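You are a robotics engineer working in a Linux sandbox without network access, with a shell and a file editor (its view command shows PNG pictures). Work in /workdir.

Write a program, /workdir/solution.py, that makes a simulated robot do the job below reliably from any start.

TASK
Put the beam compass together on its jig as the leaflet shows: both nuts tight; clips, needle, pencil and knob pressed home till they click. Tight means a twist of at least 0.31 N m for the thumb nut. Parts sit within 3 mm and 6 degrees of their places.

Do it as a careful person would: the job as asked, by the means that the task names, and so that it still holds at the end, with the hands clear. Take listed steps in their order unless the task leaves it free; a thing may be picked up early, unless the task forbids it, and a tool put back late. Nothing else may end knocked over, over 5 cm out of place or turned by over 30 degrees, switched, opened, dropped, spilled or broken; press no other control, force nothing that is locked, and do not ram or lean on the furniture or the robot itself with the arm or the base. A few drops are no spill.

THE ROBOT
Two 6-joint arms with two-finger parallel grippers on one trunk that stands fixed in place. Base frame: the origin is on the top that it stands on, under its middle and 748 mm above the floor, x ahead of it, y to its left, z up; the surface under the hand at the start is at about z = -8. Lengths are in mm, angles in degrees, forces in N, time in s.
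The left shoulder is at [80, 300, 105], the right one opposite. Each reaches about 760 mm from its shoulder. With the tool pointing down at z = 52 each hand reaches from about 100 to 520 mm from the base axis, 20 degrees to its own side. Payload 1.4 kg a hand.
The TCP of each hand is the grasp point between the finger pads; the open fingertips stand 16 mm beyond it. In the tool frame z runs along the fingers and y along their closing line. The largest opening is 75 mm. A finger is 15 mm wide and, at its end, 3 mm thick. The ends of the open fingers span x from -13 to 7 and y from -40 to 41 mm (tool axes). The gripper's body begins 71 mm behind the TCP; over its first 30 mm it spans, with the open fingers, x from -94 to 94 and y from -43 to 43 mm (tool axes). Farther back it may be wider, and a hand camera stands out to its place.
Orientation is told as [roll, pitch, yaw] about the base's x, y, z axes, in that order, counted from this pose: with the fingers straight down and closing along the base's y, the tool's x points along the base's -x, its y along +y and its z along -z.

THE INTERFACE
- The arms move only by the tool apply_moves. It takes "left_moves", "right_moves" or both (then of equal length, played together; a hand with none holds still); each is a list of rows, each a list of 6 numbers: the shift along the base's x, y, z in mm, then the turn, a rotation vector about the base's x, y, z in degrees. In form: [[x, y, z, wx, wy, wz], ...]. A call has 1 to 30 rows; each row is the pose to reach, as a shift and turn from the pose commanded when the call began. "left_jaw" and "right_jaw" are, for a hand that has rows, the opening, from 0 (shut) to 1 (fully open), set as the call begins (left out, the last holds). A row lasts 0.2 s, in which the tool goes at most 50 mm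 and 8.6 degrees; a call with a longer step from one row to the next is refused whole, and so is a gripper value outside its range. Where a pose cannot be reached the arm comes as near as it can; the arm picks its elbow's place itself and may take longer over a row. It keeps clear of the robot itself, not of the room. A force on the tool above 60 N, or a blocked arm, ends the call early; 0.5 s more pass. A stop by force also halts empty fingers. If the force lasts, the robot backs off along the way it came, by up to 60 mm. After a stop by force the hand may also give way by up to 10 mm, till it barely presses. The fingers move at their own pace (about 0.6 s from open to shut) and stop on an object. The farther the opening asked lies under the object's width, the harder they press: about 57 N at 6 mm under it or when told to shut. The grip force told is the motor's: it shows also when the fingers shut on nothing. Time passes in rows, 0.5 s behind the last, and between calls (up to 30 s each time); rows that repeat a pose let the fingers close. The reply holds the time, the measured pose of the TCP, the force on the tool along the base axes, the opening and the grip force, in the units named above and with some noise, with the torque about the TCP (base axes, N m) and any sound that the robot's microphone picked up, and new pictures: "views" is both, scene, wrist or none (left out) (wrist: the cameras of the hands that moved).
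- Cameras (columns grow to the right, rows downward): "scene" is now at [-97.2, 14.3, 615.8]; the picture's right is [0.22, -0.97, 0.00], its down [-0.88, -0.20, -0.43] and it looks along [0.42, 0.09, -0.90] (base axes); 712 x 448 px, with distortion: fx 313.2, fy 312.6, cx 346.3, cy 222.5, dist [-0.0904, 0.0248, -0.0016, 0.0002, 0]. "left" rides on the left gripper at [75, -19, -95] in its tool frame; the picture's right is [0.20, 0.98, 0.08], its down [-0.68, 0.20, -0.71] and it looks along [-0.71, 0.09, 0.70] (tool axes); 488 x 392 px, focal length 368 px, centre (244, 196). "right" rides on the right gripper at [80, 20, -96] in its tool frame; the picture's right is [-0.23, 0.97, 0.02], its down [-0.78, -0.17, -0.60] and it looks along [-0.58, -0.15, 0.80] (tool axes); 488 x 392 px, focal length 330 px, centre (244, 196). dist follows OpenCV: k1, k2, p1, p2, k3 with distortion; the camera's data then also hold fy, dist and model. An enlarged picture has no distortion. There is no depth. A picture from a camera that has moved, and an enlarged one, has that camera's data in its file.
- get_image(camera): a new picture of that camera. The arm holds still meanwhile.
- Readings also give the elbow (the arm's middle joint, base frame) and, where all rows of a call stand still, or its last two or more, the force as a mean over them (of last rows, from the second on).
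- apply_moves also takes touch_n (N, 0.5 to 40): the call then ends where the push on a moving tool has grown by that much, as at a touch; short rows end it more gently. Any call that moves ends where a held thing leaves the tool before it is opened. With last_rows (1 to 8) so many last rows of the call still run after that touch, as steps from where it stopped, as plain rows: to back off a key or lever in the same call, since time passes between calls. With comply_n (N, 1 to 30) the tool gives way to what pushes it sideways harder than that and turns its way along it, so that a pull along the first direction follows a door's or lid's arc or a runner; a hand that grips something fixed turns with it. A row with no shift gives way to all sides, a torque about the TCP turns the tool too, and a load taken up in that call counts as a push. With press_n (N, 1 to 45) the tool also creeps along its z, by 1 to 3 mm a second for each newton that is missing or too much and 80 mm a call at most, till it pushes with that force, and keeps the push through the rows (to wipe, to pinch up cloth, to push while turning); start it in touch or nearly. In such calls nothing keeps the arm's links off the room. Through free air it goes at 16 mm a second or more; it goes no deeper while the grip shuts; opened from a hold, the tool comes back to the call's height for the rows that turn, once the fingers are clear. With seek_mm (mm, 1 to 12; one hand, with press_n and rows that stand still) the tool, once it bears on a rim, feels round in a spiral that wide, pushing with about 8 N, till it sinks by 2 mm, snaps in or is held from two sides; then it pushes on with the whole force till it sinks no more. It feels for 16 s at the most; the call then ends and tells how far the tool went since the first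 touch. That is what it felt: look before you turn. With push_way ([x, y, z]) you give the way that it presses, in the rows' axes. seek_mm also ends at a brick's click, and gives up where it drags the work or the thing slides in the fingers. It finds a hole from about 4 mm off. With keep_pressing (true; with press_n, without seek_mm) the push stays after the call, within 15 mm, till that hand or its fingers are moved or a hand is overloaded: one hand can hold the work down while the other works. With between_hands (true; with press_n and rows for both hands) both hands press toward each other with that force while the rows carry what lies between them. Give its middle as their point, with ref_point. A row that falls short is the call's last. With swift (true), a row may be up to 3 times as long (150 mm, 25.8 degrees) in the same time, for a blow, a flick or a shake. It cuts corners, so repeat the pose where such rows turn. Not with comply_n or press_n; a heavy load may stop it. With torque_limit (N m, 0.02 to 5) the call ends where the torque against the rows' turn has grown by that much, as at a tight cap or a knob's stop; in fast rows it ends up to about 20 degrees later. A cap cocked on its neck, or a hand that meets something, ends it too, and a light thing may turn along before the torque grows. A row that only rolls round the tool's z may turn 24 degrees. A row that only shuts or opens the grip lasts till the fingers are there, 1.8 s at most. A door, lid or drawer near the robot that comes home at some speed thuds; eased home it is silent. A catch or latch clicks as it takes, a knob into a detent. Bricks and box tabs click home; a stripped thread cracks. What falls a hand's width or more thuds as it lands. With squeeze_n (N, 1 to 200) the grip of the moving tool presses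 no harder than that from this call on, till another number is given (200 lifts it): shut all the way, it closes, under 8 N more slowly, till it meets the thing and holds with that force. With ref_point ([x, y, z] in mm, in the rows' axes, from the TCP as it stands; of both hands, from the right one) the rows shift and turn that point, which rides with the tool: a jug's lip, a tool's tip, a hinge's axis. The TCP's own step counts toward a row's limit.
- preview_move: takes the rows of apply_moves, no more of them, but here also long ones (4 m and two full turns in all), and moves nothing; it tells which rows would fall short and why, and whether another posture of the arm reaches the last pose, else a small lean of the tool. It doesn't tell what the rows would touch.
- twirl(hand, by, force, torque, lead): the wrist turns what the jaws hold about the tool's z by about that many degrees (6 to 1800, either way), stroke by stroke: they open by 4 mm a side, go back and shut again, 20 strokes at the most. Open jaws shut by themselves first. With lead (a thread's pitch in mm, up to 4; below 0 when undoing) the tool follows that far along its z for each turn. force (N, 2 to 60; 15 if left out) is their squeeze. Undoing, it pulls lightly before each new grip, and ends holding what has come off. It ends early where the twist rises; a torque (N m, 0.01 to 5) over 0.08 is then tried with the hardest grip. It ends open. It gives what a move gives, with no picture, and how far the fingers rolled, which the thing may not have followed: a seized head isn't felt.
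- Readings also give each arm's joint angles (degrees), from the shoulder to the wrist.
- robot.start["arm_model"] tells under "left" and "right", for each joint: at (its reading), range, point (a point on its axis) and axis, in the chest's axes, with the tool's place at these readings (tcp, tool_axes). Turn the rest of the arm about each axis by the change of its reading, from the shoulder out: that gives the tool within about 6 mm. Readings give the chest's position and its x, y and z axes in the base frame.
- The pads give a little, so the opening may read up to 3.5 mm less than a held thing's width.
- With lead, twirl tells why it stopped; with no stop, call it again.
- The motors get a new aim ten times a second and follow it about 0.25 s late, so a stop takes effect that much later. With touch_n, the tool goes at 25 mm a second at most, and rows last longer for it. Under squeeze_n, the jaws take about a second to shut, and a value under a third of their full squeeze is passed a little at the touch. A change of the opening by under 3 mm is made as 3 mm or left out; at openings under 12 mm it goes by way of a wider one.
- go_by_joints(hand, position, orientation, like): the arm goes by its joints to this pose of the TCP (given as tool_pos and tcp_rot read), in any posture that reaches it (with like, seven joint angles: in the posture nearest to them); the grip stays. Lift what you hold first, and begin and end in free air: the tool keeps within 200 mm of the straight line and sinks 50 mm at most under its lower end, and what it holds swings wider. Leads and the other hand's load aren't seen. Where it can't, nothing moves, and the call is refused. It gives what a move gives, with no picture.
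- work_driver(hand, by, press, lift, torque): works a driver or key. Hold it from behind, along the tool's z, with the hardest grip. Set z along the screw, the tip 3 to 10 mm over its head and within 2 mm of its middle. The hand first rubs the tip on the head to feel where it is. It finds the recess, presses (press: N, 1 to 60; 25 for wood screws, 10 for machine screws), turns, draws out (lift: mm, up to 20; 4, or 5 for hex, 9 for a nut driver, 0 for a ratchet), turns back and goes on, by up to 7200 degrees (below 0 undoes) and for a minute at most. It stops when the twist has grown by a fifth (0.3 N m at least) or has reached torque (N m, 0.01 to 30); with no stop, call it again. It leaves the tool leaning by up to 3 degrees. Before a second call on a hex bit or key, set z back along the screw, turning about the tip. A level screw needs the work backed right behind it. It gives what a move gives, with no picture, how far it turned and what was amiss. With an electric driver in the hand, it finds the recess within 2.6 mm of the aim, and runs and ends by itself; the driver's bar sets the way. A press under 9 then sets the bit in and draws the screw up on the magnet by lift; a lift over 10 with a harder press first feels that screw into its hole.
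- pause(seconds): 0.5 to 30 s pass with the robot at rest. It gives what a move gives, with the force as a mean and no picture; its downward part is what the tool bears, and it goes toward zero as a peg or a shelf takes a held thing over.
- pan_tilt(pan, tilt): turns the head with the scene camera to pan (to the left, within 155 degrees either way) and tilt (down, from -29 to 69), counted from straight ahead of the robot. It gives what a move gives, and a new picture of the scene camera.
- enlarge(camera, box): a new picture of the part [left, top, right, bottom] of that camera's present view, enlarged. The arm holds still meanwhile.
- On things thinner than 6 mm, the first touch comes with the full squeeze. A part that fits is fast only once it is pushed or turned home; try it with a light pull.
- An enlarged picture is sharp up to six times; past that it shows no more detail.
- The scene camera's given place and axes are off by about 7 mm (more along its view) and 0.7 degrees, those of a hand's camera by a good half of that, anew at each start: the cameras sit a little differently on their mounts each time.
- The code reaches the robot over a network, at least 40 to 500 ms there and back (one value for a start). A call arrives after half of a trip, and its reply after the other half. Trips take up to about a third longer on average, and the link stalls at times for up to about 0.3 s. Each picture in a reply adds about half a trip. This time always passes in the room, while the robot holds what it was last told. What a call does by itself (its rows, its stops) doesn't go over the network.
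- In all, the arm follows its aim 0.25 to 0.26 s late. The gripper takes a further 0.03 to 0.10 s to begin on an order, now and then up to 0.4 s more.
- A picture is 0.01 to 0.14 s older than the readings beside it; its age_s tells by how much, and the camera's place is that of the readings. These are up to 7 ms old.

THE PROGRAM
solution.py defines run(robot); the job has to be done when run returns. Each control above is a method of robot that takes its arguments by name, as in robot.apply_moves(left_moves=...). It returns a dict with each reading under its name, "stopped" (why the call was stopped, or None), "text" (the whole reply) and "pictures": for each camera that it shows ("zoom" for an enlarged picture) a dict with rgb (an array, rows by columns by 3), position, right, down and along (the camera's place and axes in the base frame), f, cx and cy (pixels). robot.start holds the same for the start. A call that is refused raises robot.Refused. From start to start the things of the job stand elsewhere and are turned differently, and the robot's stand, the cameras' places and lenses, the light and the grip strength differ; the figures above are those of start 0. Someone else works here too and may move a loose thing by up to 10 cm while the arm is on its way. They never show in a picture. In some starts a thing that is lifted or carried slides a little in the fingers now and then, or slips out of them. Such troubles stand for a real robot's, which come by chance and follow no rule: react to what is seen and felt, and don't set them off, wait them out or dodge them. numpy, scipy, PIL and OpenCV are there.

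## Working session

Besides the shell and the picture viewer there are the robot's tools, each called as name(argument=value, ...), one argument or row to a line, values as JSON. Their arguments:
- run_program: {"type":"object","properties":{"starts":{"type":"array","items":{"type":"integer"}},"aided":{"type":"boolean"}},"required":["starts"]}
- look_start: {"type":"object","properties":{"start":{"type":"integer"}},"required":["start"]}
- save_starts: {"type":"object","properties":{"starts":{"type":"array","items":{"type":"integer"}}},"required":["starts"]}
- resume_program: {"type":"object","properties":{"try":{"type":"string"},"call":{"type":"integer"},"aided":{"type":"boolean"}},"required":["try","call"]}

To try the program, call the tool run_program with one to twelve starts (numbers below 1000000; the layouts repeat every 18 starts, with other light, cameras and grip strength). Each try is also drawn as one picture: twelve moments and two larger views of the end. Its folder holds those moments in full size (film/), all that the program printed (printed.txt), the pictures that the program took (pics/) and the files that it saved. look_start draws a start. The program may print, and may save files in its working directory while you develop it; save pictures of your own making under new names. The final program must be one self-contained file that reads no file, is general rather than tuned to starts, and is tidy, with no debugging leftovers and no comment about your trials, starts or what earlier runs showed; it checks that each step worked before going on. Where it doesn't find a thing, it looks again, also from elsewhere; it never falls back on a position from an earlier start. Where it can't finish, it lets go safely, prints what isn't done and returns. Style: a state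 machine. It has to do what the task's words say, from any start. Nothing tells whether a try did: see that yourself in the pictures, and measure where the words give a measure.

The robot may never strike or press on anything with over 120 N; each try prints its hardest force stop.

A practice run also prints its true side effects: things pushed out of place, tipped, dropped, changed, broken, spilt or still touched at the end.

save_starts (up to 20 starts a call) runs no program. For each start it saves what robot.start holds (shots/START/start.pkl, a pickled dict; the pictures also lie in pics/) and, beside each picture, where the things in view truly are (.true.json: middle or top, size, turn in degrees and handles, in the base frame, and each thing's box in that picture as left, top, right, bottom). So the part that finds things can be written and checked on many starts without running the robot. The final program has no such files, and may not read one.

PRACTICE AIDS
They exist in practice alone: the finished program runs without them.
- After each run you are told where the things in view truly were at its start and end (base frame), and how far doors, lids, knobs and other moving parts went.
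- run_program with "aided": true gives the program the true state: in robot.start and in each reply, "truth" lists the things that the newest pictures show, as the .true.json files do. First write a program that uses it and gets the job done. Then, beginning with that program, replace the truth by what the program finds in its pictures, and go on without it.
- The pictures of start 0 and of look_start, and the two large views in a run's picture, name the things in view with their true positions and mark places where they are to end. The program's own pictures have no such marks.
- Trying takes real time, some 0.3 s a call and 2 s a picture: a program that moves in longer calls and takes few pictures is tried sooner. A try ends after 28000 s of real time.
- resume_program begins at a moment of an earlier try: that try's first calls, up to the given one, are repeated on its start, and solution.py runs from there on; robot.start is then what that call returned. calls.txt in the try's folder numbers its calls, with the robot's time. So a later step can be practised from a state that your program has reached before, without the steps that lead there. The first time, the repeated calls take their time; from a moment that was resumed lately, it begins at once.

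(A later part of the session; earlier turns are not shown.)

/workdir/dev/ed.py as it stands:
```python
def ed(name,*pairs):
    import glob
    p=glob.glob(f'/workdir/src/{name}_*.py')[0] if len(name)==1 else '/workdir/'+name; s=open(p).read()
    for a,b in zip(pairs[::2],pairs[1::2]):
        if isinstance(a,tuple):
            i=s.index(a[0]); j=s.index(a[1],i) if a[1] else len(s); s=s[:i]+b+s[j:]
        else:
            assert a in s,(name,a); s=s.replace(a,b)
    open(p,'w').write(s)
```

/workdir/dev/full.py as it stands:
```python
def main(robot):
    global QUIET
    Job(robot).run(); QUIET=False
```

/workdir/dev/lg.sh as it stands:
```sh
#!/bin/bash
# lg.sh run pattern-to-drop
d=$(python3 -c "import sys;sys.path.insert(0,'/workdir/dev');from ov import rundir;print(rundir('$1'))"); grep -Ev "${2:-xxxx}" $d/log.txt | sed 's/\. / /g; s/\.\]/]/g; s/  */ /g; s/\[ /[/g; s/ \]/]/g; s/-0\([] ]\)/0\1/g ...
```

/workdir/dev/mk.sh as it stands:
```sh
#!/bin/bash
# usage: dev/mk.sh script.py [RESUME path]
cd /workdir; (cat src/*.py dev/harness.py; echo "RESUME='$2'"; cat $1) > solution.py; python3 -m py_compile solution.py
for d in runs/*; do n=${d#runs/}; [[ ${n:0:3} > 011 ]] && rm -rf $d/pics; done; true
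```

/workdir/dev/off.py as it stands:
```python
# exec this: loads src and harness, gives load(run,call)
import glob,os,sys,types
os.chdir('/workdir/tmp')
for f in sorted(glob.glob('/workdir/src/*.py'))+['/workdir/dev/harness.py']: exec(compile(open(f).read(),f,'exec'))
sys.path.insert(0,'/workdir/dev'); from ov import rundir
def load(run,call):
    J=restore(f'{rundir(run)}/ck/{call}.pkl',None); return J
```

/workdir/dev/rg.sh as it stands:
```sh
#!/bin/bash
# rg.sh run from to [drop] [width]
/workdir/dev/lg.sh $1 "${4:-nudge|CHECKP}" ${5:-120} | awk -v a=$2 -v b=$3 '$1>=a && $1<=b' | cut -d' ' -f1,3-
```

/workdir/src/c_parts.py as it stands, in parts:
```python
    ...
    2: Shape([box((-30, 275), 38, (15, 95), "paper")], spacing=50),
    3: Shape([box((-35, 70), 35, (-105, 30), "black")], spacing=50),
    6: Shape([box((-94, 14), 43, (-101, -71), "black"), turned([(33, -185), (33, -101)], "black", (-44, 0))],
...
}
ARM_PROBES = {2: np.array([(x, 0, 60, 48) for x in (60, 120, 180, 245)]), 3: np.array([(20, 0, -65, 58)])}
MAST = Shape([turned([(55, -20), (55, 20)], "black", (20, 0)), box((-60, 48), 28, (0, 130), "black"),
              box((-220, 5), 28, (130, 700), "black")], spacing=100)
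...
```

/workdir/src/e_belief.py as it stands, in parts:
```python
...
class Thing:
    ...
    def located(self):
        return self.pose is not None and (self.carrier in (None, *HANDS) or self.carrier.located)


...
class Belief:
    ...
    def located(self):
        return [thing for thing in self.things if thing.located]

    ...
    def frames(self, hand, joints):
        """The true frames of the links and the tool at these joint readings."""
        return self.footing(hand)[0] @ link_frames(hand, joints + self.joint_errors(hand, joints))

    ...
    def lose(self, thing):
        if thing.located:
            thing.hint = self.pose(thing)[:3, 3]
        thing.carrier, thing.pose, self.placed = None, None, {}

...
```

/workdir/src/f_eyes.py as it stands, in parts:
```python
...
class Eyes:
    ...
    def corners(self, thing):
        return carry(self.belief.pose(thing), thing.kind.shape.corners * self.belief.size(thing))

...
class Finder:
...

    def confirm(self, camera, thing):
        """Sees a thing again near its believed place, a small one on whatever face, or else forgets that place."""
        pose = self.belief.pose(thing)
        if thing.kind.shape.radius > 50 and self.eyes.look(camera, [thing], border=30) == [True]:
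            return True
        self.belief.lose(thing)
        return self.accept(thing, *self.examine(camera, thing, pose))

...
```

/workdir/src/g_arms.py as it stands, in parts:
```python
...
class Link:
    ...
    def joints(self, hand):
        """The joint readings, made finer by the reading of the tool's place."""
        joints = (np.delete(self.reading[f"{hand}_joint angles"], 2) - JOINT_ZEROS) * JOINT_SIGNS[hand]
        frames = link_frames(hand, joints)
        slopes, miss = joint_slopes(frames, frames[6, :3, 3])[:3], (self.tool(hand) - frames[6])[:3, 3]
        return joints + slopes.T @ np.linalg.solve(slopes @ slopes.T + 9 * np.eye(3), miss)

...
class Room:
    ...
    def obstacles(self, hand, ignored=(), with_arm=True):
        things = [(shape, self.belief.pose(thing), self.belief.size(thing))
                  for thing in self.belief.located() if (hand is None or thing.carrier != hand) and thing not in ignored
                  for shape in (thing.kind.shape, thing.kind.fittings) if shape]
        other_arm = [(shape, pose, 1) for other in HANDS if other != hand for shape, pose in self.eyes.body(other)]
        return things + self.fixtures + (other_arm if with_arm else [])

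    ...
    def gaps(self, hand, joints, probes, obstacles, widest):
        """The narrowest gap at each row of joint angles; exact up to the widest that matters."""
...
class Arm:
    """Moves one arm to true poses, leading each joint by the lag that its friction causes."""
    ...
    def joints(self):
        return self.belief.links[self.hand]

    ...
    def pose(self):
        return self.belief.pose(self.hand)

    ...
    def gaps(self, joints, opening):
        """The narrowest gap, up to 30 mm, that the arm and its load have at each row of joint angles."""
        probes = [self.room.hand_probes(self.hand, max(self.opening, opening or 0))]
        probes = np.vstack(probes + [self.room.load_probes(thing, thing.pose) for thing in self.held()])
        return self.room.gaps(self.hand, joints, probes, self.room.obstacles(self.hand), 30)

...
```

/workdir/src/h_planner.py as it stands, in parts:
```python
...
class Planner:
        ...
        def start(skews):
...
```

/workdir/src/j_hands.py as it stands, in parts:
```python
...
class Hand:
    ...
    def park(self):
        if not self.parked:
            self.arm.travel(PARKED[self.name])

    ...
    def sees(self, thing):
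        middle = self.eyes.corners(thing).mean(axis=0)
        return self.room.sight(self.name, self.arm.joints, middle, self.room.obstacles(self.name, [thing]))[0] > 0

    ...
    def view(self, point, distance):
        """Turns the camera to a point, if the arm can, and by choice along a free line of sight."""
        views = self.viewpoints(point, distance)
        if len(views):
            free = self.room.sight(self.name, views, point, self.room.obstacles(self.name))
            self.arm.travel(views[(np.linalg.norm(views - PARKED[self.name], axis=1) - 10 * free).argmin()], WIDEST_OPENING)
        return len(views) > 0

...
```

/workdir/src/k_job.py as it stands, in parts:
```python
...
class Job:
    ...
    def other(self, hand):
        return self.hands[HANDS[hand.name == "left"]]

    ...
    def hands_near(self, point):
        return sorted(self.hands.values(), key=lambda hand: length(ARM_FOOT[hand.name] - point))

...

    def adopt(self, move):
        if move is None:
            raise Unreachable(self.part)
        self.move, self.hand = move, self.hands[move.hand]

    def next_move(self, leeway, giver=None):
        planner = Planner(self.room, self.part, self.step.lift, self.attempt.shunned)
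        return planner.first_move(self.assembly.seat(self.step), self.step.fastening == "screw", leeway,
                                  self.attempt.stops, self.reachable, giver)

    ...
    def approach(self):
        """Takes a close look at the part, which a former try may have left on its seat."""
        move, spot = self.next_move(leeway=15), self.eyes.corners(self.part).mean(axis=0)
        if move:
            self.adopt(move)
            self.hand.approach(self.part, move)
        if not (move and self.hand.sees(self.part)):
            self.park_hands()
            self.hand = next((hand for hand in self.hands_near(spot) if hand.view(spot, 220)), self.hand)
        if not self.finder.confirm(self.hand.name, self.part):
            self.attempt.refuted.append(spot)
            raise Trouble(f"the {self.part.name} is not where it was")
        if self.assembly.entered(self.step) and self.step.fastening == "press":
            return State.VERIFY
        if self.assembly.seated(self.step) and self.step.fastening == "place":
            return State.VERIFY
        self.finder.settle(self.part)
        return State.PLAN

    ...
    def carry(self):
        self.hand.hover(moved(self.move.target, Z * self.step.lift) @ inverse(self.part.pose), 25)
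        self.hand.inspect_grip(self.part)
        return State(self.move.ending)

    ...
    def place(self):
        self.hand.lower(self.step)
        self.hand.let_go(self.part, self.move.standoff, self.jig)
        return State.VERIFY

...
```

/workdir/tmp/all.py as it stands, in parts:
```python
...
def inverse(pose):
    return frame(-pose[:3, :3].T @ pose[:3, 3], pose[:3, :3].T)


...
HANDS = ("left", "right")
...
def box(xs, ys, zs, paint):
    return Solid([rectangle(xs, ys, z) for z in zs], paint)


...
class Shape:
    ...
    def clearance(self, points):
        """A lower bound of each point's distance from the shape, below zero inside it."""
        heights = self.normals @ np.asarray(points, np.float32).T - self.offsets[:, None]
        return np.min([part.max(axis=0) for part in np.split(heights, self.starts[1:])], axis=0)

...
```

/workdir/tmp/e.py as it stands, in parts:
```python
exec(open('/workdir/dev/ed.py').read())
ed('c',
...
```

View /workdir/tmp/a.png

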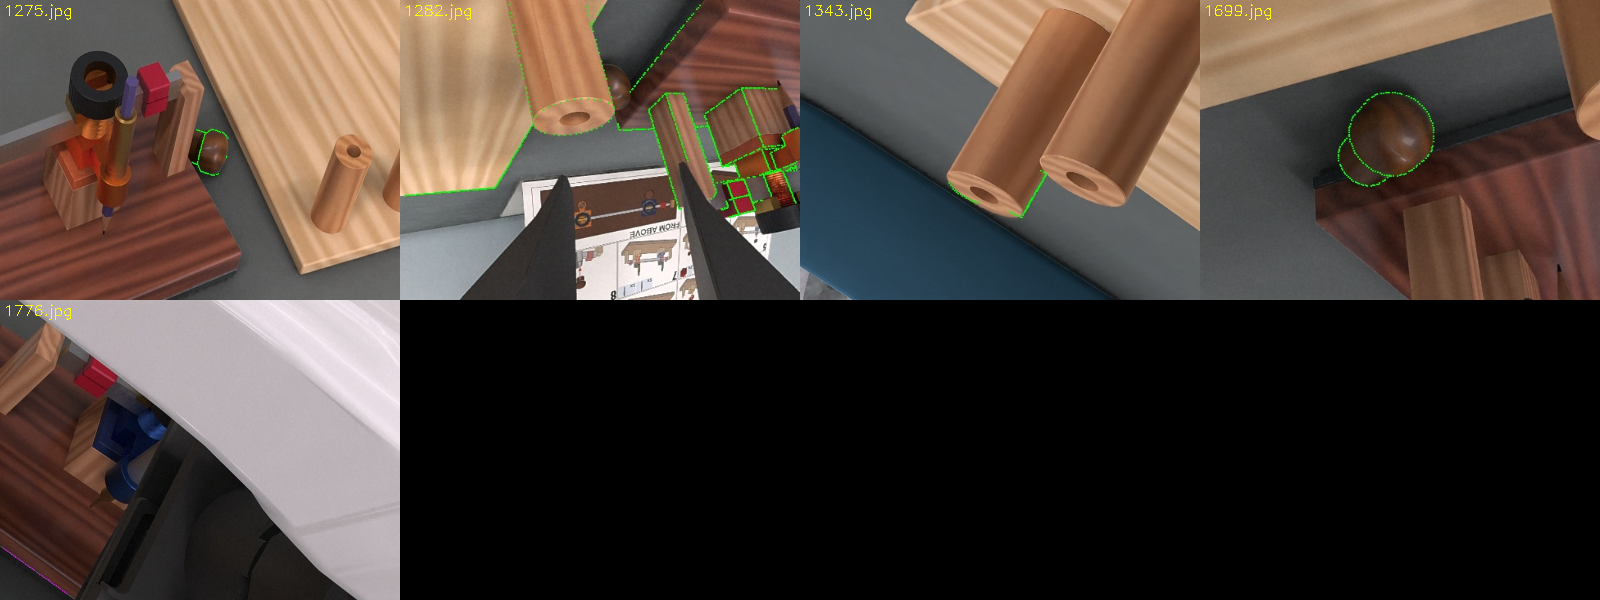

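```bash
cd /workdir && grep -h "leant\|leaned\|rammed\|struck" runs/03*/log.txt | cut -c1-160; grep -l "leant" runs/03*/log.txt; cat > exp/t.py <<'E'
exec(open('/workdir/dev/off.py').read())
J=load('039:133',1776); B=J.belief; arm=J.hands['left'].arm
print(arm.joints, J.hands['right'].arm.joints)
def follow(self,c,*a,**k):
    c=[self.joints,*c]; print(np.round(c))
    for a,b in zip(c,c[1:]):
        for q in np.linspace(a,b,6)[:-1]:
            F=B.frames('left',q); o=[]
            for k,(sh,p,s) in enumerate(J.room.obstacles('left')):
                for l,balls in ARM_PROBES.items():
                    d=(sh.clearance(carry(inverse(p)@F[l],balls[:,:3])/s)*s-balls[:,3])
                    if d.min()<45: o.append((k-len(J.room.obstacles('left')),l,int(d.argmin()),int(d.min())))
            print(F[2,:3,3].round(),F[3,:3,3].round(),F[6,:3,3].round(),self.gaps([q],None).round(),o)
Arm.follow=follow; J.hands['left'].park()
F=B.frames('right',J.hands['right'].arm.joints); print(F[:,:3,3].round())
E
python3 exp/t.py
```

```text
959 1349s   CALL apply_moves {'swift': False} the right forearm leant on something, up to 10 N
961 1353s   CALL apply_moves {'swift': False} the right forearm leant on something, up to 8 N
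786 1029s   CALL apply_moves {'swift': False} the right forearm leant on something, up to 10 N
1019 1606s   CALL apply_moves {'swift': False} the right forearm leant on something, up to 5 N
1021 1608s   CALL apply_moves {'swift': False} the right forearm leant on something, up to 10 N
1023 1611s   CALL apply_moves {'swift': False} the right forearm leant on something, up to 13 N
1025 1613s   CALL go_by_joints {'hand': 'right', 'position': [267.1, -222.9, 27.6], 'orientation': [5.2, 47.5, -81.5], 'like': [-19.3, 13.9, 0.0, 137.2, 50.3, 4
1026 1614s   CALL apply_moves {'swift': False, 'right_jaw': 0.492} the right forearm leant on something, up to 4 N
1027 1617s   CALL apply_moves {'swift': False} the right forearm leant on something, up to 5 N
823 1164s   CALL apply_moves {'swift': False} the left forearm leant on something, up to 10 N
827 1170s   CALL apply_moves {'swift': False} the left forearm leant on something, up to 11 N
828 1175s   CALL apply_moves {'swift': False} the left forearm leant on something, up to 5 N
1777 2337s   CALL apply_moves {'swift': False} the left forearm leant on something, up to 5 N
runs/030_start3/log.txt
runs/030_start5/log.txt
runs/038_start132/log.txt
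runs/038_start135/log.txt
runs/039_start133/log.txt
[-74.19  28.5  -20.03  -9.43  30.25 -93.9 ] [  26.63    8.16    7.5   -17.11   -4.68 -105.59]
[[-74.  29. -20.  -9.  30. -94.]
 [-74.  30. -41.  -5.  30. -94.]
 [ 15.  11. -76.  -5.  -0.  -0.]
 [ 15. -15. -20. -12.   0.   0.]]
[ 86. 155. 333.] [156. -86. 352.] [278. -63. 157.] [10.] [(-5, 3, 0, 27), (-4, 3, 0, 29), (-3, 3, 0, 44)]
[ 86. 155. 332.] [156. -85. 369.] [280. -72. 174.] [19.] [(-5, 3, 0, 25), (-4, 3, 0, 27)]
[ 87. 154. 332.] [155. -83. 385.] [282. -80. 192.] [15.] [(-5, 3, 0, 24), (-4, 3, 0, 26)]
[ 87. 153. 331.] [153. -80. 401.] [283. -87. 210.] [10.] [(-5, 3, 0, 24), (-4, 3, 0, 26)]
[ 87. 152. 331.] [152. -76. 417.] [284. -92. 228.] [10.] [(-5, 3, 0, 25), (-4, 3, 0, 27)]
[ 88. 151. 330.] [150. -71. 433.] [285. -96. 247.] [21.] [(-5, 3, 0, 27), (-4, 3, 0, 29)]
[122. 184. 340.] [235.  12. 486.] [375.  -3. 297.] [28.] []
[141. 224. 348.] [275. 115. 531.] [426. 106. 346.] [328.] []
[143. 263. 354.] [268. 215. 568.] [438. 216. 395.] [379.] []
[133. 296. 359.] [223. 291. 595.] [415. 312. 447.] [393.] []
[113. 319. 363.] [154. 331. 611.] [364. 385. 499.] [401.] []
[ 90. 312. 366.] [157. 332. 608.] [358. 383. 479.] [407.] []
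[ 67. 306. 367.] [159. 332. 601.] [348. 381. 455.] [396.] []
[ 44. 300. 366.] [159. 333. 588.] [337. 378. 426.] [379.] []
[ 22. 294. 363.] [159. 332. 571.] [323. 374. 395.] [358.] []
[[  71. -298.  101.]
 [  89. -289.  102.]
 [ 122. -270.  363.]
 [ 346. -154.  354.]
 [ 344. -156.  280.]
 [ 344. -156.  280.]
 [ 341. -134.  110.]]
```

```bash
cd /workdir && grep -n "^1025 " runs/038_start132/log.txt | cut -c1-330; ls runs/038_start132/ck | sort -n | awk '$1+0>1000 && $1+0<1040' | xargs;  ls runs/038_start135/ck | sort -n | awk '$1+0>810 && $1+0<840' | xargs; dev/rg.sh 038:135 815 830 'nudge|see|exam' 200;  ls runs/030_start3/ck | sort -n | awk '$1+0>950 && $1+0<970' | xargs; dev/rg.sh 030:3 950 965 'nudge|see|exam' 200; dev/rg.sh 030:5 780 790 'nudge|see|exam' 200; sed -n 84,144p src/a_geometry.py
```

```text
1396:1025 1613s   CALL go_by_joints {'hand': 'right', 'position': [267.1, -222.9, 27.6], 'orientation': [5.2, 47.5, -81.5], 'like': [-19.3, 13.9, 0.0, 137.2, 50.3, 46.2, 55.8]} the right forearm leant on something, up to 9 N
1008.pkl 1024.pkl 1029.pkl
812.pkl 824.pkl 829.pkl
818 miss [2.6 -0.25 -1.16 -2.69 0.8 -1.89] F [3.7 0.1 0.6]
820 miss [-1.98 -0.69 1.78 -2.37 0.04 -1.56] F [-3.2 0.5 0]
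822 miss [-3.39 -1.78 4.16 -1.82 0.17 -1.13] F [-2.6 0.5 1.6]
823 CALL apply_moves {'swift': False} the left forearm leant on something, up to 10 N
824 miss [-6.73 -1.44 7.86 -0.91 -0.04 -0.31] F [-7.2 1.9 1.3]
824 aim 4 3.9
824 TROUBLE take the left hand does not get into place
824 CHECKPOINT recover clip 1 cpu 121
827 CALL apply_moves {'swift': False} the left forearm leant on something, up to 11 N
828 CALL apply_moves {'swift': False} the left forearm leant on something, up to 5 N
829 CHECKPOINT choose_step clip 1 cpu 122
952.pkl
950 PLAN clip 1 right set_down cost 29.1 open 35 lean 32/45 cpu 3.1
952 PLAN clip 1 right set_down cost 21.4 open 35 lean 39/30 cpu 2.6
952 CHECKPOINT take clip 1 cpu 123
958 miss [-0.91 1.89 -0.79 2.96 5.24 3.13] F [-1.8 1.4 0.5]
959 CALL apply_moves {'swift': False} the right forearm leant on something, up to 10 N
960 miss [-8.71 -4.44 10.51 -5.66 -1.75 -4.83] F [-1 1.7 4.6]
961 CALL apply_moves {'swift': False} the right forearm leant on something, up to 8 N
962 miss [2.74 -4.84 0.81 -0.65 -0.18 0.05] F [2 0.3 1.8]
964 miss [1.74 -0.72 -1.78 -0.65 -1.23 -0.19] F [3.4 -1.7 -0.1]
781 miss [0.9 -0.8 0.11 0 -0.18 0.03] F [-0.8 -2.6 0.1]
783 miss [-0.53 -0.45 -1.08 8.55 -0.84 4.1] F [-0.5 -0.8 0.5]
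785 miss [-1.42 -1.74 3.21 9.89 3.15 2.73] F [-3.1 0.9 1.4]
786 CALL apply_moves {'swift': False} the right forearm leant on something, up to 10 N
787 miss [-4.09 -0.51 5.73 -9.66 -2.12 -13.85] F [-2.2 1.4 8.6]
789 miss [0.56 -0.54 1.1 11.23 0.47 1.6] F [0.2 -0.4 3]

# --------------------------------------------------------------------------- arm kinematics

HANDS = ("left", "right")
ARM_FOOT = {"left": np.array([60.0, 300.0, 105.0]), "right": np.array([60.0, -300.0, 105.0])}
LINKS = np.array([[0, 0, 0], [20, 0, 0], [0, 0, 264], [245, 0, 60], [0, 0, -74], [0, 0, 0]], float)
JOINT_AXES = (2, 1, 1, 1, 0, 2)
JOINT_RANGE = np.array([[-145, 145], [-88, 118], [-88, 85], [-178, -2], [-88, 88], [-118, 118]], float)
FINGERS_DOWN = np.diag([-1.0, 1.0, -1.0])
WRIST_TO_TOOL = frame((-44, 0, -166.3), FINGERS_DOWN)


def link_frames(hand, joints):
    """Frames of the six links and of the tool, (..., 7, 4, 4), for joint angles (..., 6)."""
    joints = np.radians(joints)
    steps = np.zeros(joints.shape + (4, 4)) + np.eye(4)
    steps[..., :3, 3] = LINKS
    pose, frames = frame(ARM_FOOT[hand]), []
    for k, axis in enumerate(JOINT_AXES):
        i, j = (axis + 1) % 3, (axis + 2) % 3
        step = steps[..., k, :, :]
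        step[..., i, i] = step[..., j, j] = np.cos(joints[..., k])
        step[..., j, i] = np.sin(joints[..., k])
        step[..., i, j] = -step[..., j, i]
        pose = pose @ step
        frames.append(pose)
    return np.stack(frames + [pose @ WRIST_TO_TOOL], axis=-3)


def tool_pose(hand, joints):
    return link_frames(hand, joints)[..., 6, :, :]


def joint_axes(frames):
    return np.stack([frames[..., k, :3, axis] for k, axis in enumerate(JOINT_AXES)], axis=-2)


def joint_slopes(frames, point):
    """Shift of a point that rides on the tool, and turn of the tool, per degree of each joint."""
    axes = joint_axes(frames)
    return np.vstack([np.radians(np.cross(axes, point - frames[:6, :3, 3])).T, axes.T])


def joints_for(hand, poses):
    """Joint angles (elbow up) for tool poses, and the mm by which the arm could still stretch."""
    wrist = poses @ inverse(WRIST_TO_TOOL)
    x, y, z = np.moveaxis(wrist[..., :3, 3] - ARM_FOOT[hand], -1, 0)
    swing = np.arctan2(y, x)
    cos, sin = np.cos(swing)[..., None], np.sin(swing)[..., None]
    ahead = cos * wrist[..., 0, :3] + sin * wrist[..., 1, :3]
    aside = cos * wrist[..., 1, :3] - sin * wrist[..., 0, :3]
    pitch = np.arctan2(ahead[..., 2], wrist[..., 2, 2])
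    lean = -np.arcsin(np.clip(aside[..., 2], -1, 1))
    roll = np.arctan2(aside[..., 0], aside[..., 1])
    out = np.hypot(x, y) - LINKS[1, 0] - LINKS[4, 2] * np.sin(pitch)
    up = z - LINKS[4, 2] * np.cos(pitch)
    upper, fore, span = LINKS[2, 2], length(LINKS[3]), np.hypot(out, up)
    shoulder = np.arctan2(out, up) - np.arccos(np.clip((upper**2 + span**2 - fore**2) / (2 * upper * span), -1, 1))
    elbow = np.arctan2(out - upper * np.sin(shoulder), up - upper * np.cos(shoulder)) - math.atan2(*LINKS[3, ::2])
    joints = np.stack([swing, shoulder, elbow - shoulder, pitch - elbow, lean, roll], axis=-1)
    return np.degrees(joints), upper + fore - span
```

```bash
cd /workdir && cat > exp/t.py <<'E'
exec(open('/workdir/dev/off.py').read())
for r,c,h in (('038:132',1024,'right'),('038:135',824,'left')):
    J=load(r,c); B=J.belief; arm=J.hands[h].arm; F=B.frames(h,arm.joints)
    print(r,arm.joints.round(), F[[2,3,4,6],:3,3].round().tolist(), 'other',B.frames(HANDS[h=='left'],B.links[HANDS[h=='left']])[[2,3,4,6],:3,3].round().tolist())
    print('  cam',(F[6]@J.eyes.mount[h])[:3,3].round(), 'gap',arm.gaps([arm.joints],None))
    for t in B.located():
        d=[(t.kind.shape.clearance(carry(inverse(B.pose(t)),F[l,:3,3][None]))[0]) for l in (3,4)]
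        if min(d)<150: print('  ',t.name,np.round(d),J.eyes.corners(t).mean(0).round())
E
python3 exp/t.py; ls runs/038_start135/film
```

```text
038:132 [-19.  14.  47. -40.  44. -56.] [[136.0, -332.0, 357.0], [299.0, -390.0, 174.0], [275.0, -381.0, 104.0], [272.0, -229.0, 23.0]] other [[13.0, 285.0, 355.0], [169.0, 329.0, 548.0], [223.0, 343.0, 499.0], [315.0, 368.0, 356.0]]
  cam [ 284. -246.  145.] gap [1.53]
   beam board [189. 135.] [ 189. -200.   24.]
   clip 2 [194. 134.] [ 251. -200.    7.]
038:135 [-15.  57. -30.  -2. -40.  65.] [[296.0, 241.0, 245.0], [534.0, 179.0, 188.0], [504.0, 187.0, 120.0], [413.0, 66.0, 38.0]] other [[11.0, -287.0, 359.0], [173.0, -330.0, 548.0], [225.0, -344.0, 498.0], [314.0, -373.0, 354.0]]
  cam [450.  56. 159.] gap [10.88]
   leaflet [95. 88.] [623. 242. 131.]
   clip 1 [203. 130.] [394.  45.   8.]
   knob [199. 129.] [427. 209.  -8.]
00_0s.png
01_34s.png
02_68s.png
03_124s.png
04_209s.png
05_320s.png
06_523s.png
07_652s.png
08_806s.png
09_1002s.png
10_1238s.png
11_1439s.png
```

```bash
cd /workdir && python3 - <<'E'
import cv2,numpy as np,os,glob
fs=[sorted(glob.glob('/workdir/runs/038_start132/film/*'))[8],sorted(glob.glob('/workdir/runs/038_start135/film/*'))[10],sorted(glob.glob('/workdir/runs/030_start3/film/*'))[8],sorted(glob.glob('/workdir/runs/030_start5/film/*'))[9]]
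o=[]
for f in fs:
    im=cv2.imread(f); print(f,im.shape); im=cv2.resize(im,(700,int(700*im.shape[0]/im.shape[1]))); o.append(im)
cv2.imwrite('/workdir/tmp/a.png',np.vstack([np.hstack(o[i:i+2]) for i in range(0,len(o),2)]))
E
```

```text
/workdir/runs/038_start132/film/08_1298s.png (400, 640, 3)
/workdir/runs/038_start135/film/10_1238s.png (400, 640, 3)
/workdir/runs/030_start3/film/08_1392s.png (400, 640, 3)
/workdir/runs/030_start5/film/09_997s.png (400, 640, 3)
```

View /workdir/tmp/a.png

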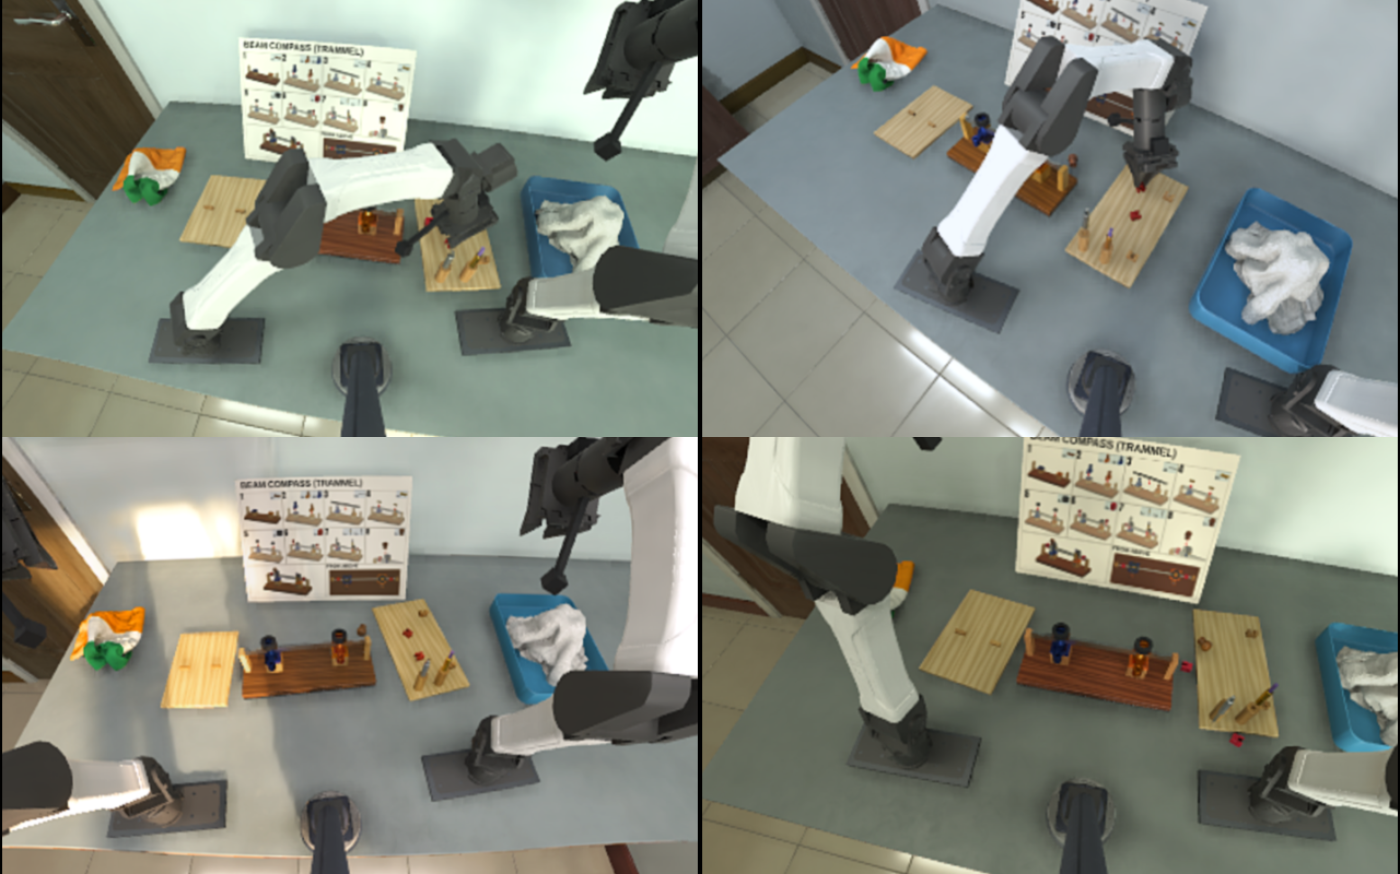

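```bash
cd /workdir && python3 - <<'E'
import json,glob
for l in (3,5,6,9):
    for f in glob.glob(f'/workdir/shots/{l}/pics/*scene*.true.json'):
        d=json.load(open(f)); d=d if isinstance(d,list) else d.get('things',d)
        for t in d:
            if any(k in t['name'] for k in('tray','basket','cloth','towel','bin','tub','shirt','beam board','flag','leaflet')): print(l,{k:v for k,v in t.items() if k in('name','centre','middle','size','top','turn','yaw')})
E
cat > exp/t.py <<'E'
exec(open('/workdir/dev/off.py').read())
ims=[]
for l in (0,4):
    st=pickle.load(open(f'/workdir/shots/{l}/start.pkl','rb')); J=Job(types.SimpleNamespace(start=st)); B=J.belief
    im=cv2.resize(st['pictures']['scene']['rgb'][...,::-1].copy(),None,fx=3,fy=3,interpolation=cv2.INTER_CUBIC)
    for h in HANDS:
        F=B.frames(h,B.links[h]); print(F[[2,3,4],:3,3].round().tolist())
E
python3 exp/t.py; ls runs/039_start133/pics | grep -v zoom | head
```

```text
3 {'name': 'beam board', 'centre': [364.0, -250.0, 24.0], 'size': [145.0, 276.0, 63.0], 'yaw': -83.0}
3 {'name': 'flag', 'centre': [479.0, 524.0, 11.0]}
3 {'name': 'white t-shirt', 'centre': [321.0, -557.0, 31.0]}
5 {'name': 'beam board', 'centre': [317.0, -262.0, 22.0], 'size': [144.0, 274.0, 62.0], 'yaw': -89.0}
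5 {'name': 'flag', 'centre': [382.0, 530.0, 9.0]}
5 {'name': 'white t-shirt', 'centre': [302.0, -560.0, 30.0]}
6 {'name': 'beam board', 'centre': [294.0, -219.0, 27.0], 'size': [157.0, 299.0, 68.0], 'yaw': -91.0}
6 {'name': 'white t-shirt', 'centre': [255.0, -507.0, 32.0]}
9 {'name': 'white t-shirt', 'centre': [294.0, -238.0, 34.0]}
9 {'name': 'laundry tray', 'centre': [289.0, -236.0, 25.0], 'size': [220.0, 294.0, 58.0], 'yaw': -102.0}
[[195.0, 299.0, 342.0], [447.0, 296.0, 361.0], [445.0, 296.0, 287.0]]
[[197.0, -299.0, 342.0], [449.0, -296.0, 359.0], [445.0, -296.0, 285.0]]
[[195.0, 298.0, 343.0], [447.0, 296.0, 358.0], [445.0, 296.0, 284.0]]
[[103.0, -299.0, 368.0], [355.0, -296.0, 360.0], [353.0, -296.0, 286.0]]
1455_scene.json
1455_scene.png
1462_scene.json
1462_scene.png
1464_scene.json
1464_scene.png
1530_scene.json
1530_scene.png
1585_scene.json
1585_scene.png
```

```bash
cd /workdir && python3 - <<'E'
exec(open('/workdir/dev/ed.py').read())
ed('c','box((-35, 70), 35, (-105, 30), "black")]','box((-35, 70), 35, (-105, 30), "black"), box((70, 103), 28, (-100, -46), "black")]',
'''180, 245)]), 3: np.array([(20, 0, -65, 58)])}''','''180, 245)]),
              3: np.array([(20, 0, -65, 58), (82, 0, -72, 33)])}''')
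ed('j','[thing]))[0] > 0','[thing]))[0] > 6')
ed('k',('''        move, spot = self.next_move(leeway=15)''','''            self.attempt.refuted.append(spot)'''),
'''        move, spot = self.next_move(leeway=15), self.eyes.corners(self.part).mean(axis=0)
        pose = self.belief.pose(self.part)
        if move:
            self.adopt(move)
            self.hand.approach(self.part, move)
        if not (move and self.hand.sees(self.part) and self.finder.confirm(self.hand.name, self.part, pose)
                or self.confirm_from_afar(spot, pose)):
            self.belief.lose(self.part)
''',
'''    def adopt(self''','''    def confirm_from_afar(self, spot, pose):
        for hand in self.hands_near(spot):
            self.other(hand).park()
            if hand.view(spot, 220) and self.finder.confirm(hand.name, self.part, pose):
                self.hand = hand
                return True
        return False

    def adopt(self''')
ed('f','''    def confirm(self, camera, thing):
        """Sees a thing again near its believed place, a small one on whatever face, or else forgets that place."""
        pose = self.belief.pose(thing)
        if thing.kind.shape.radius > 50 and''','''    def confirm(self, camera, thing, pose):
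        """Sees a thing again near a pose, a small one on whatever face, or else forgets its place."""
        if thing.located and thing.kind.shape.radius > 50 and''')
E
dev/mk.sh dev/full.py; cp -r src bak/src_040
```

```text
(no output)
```

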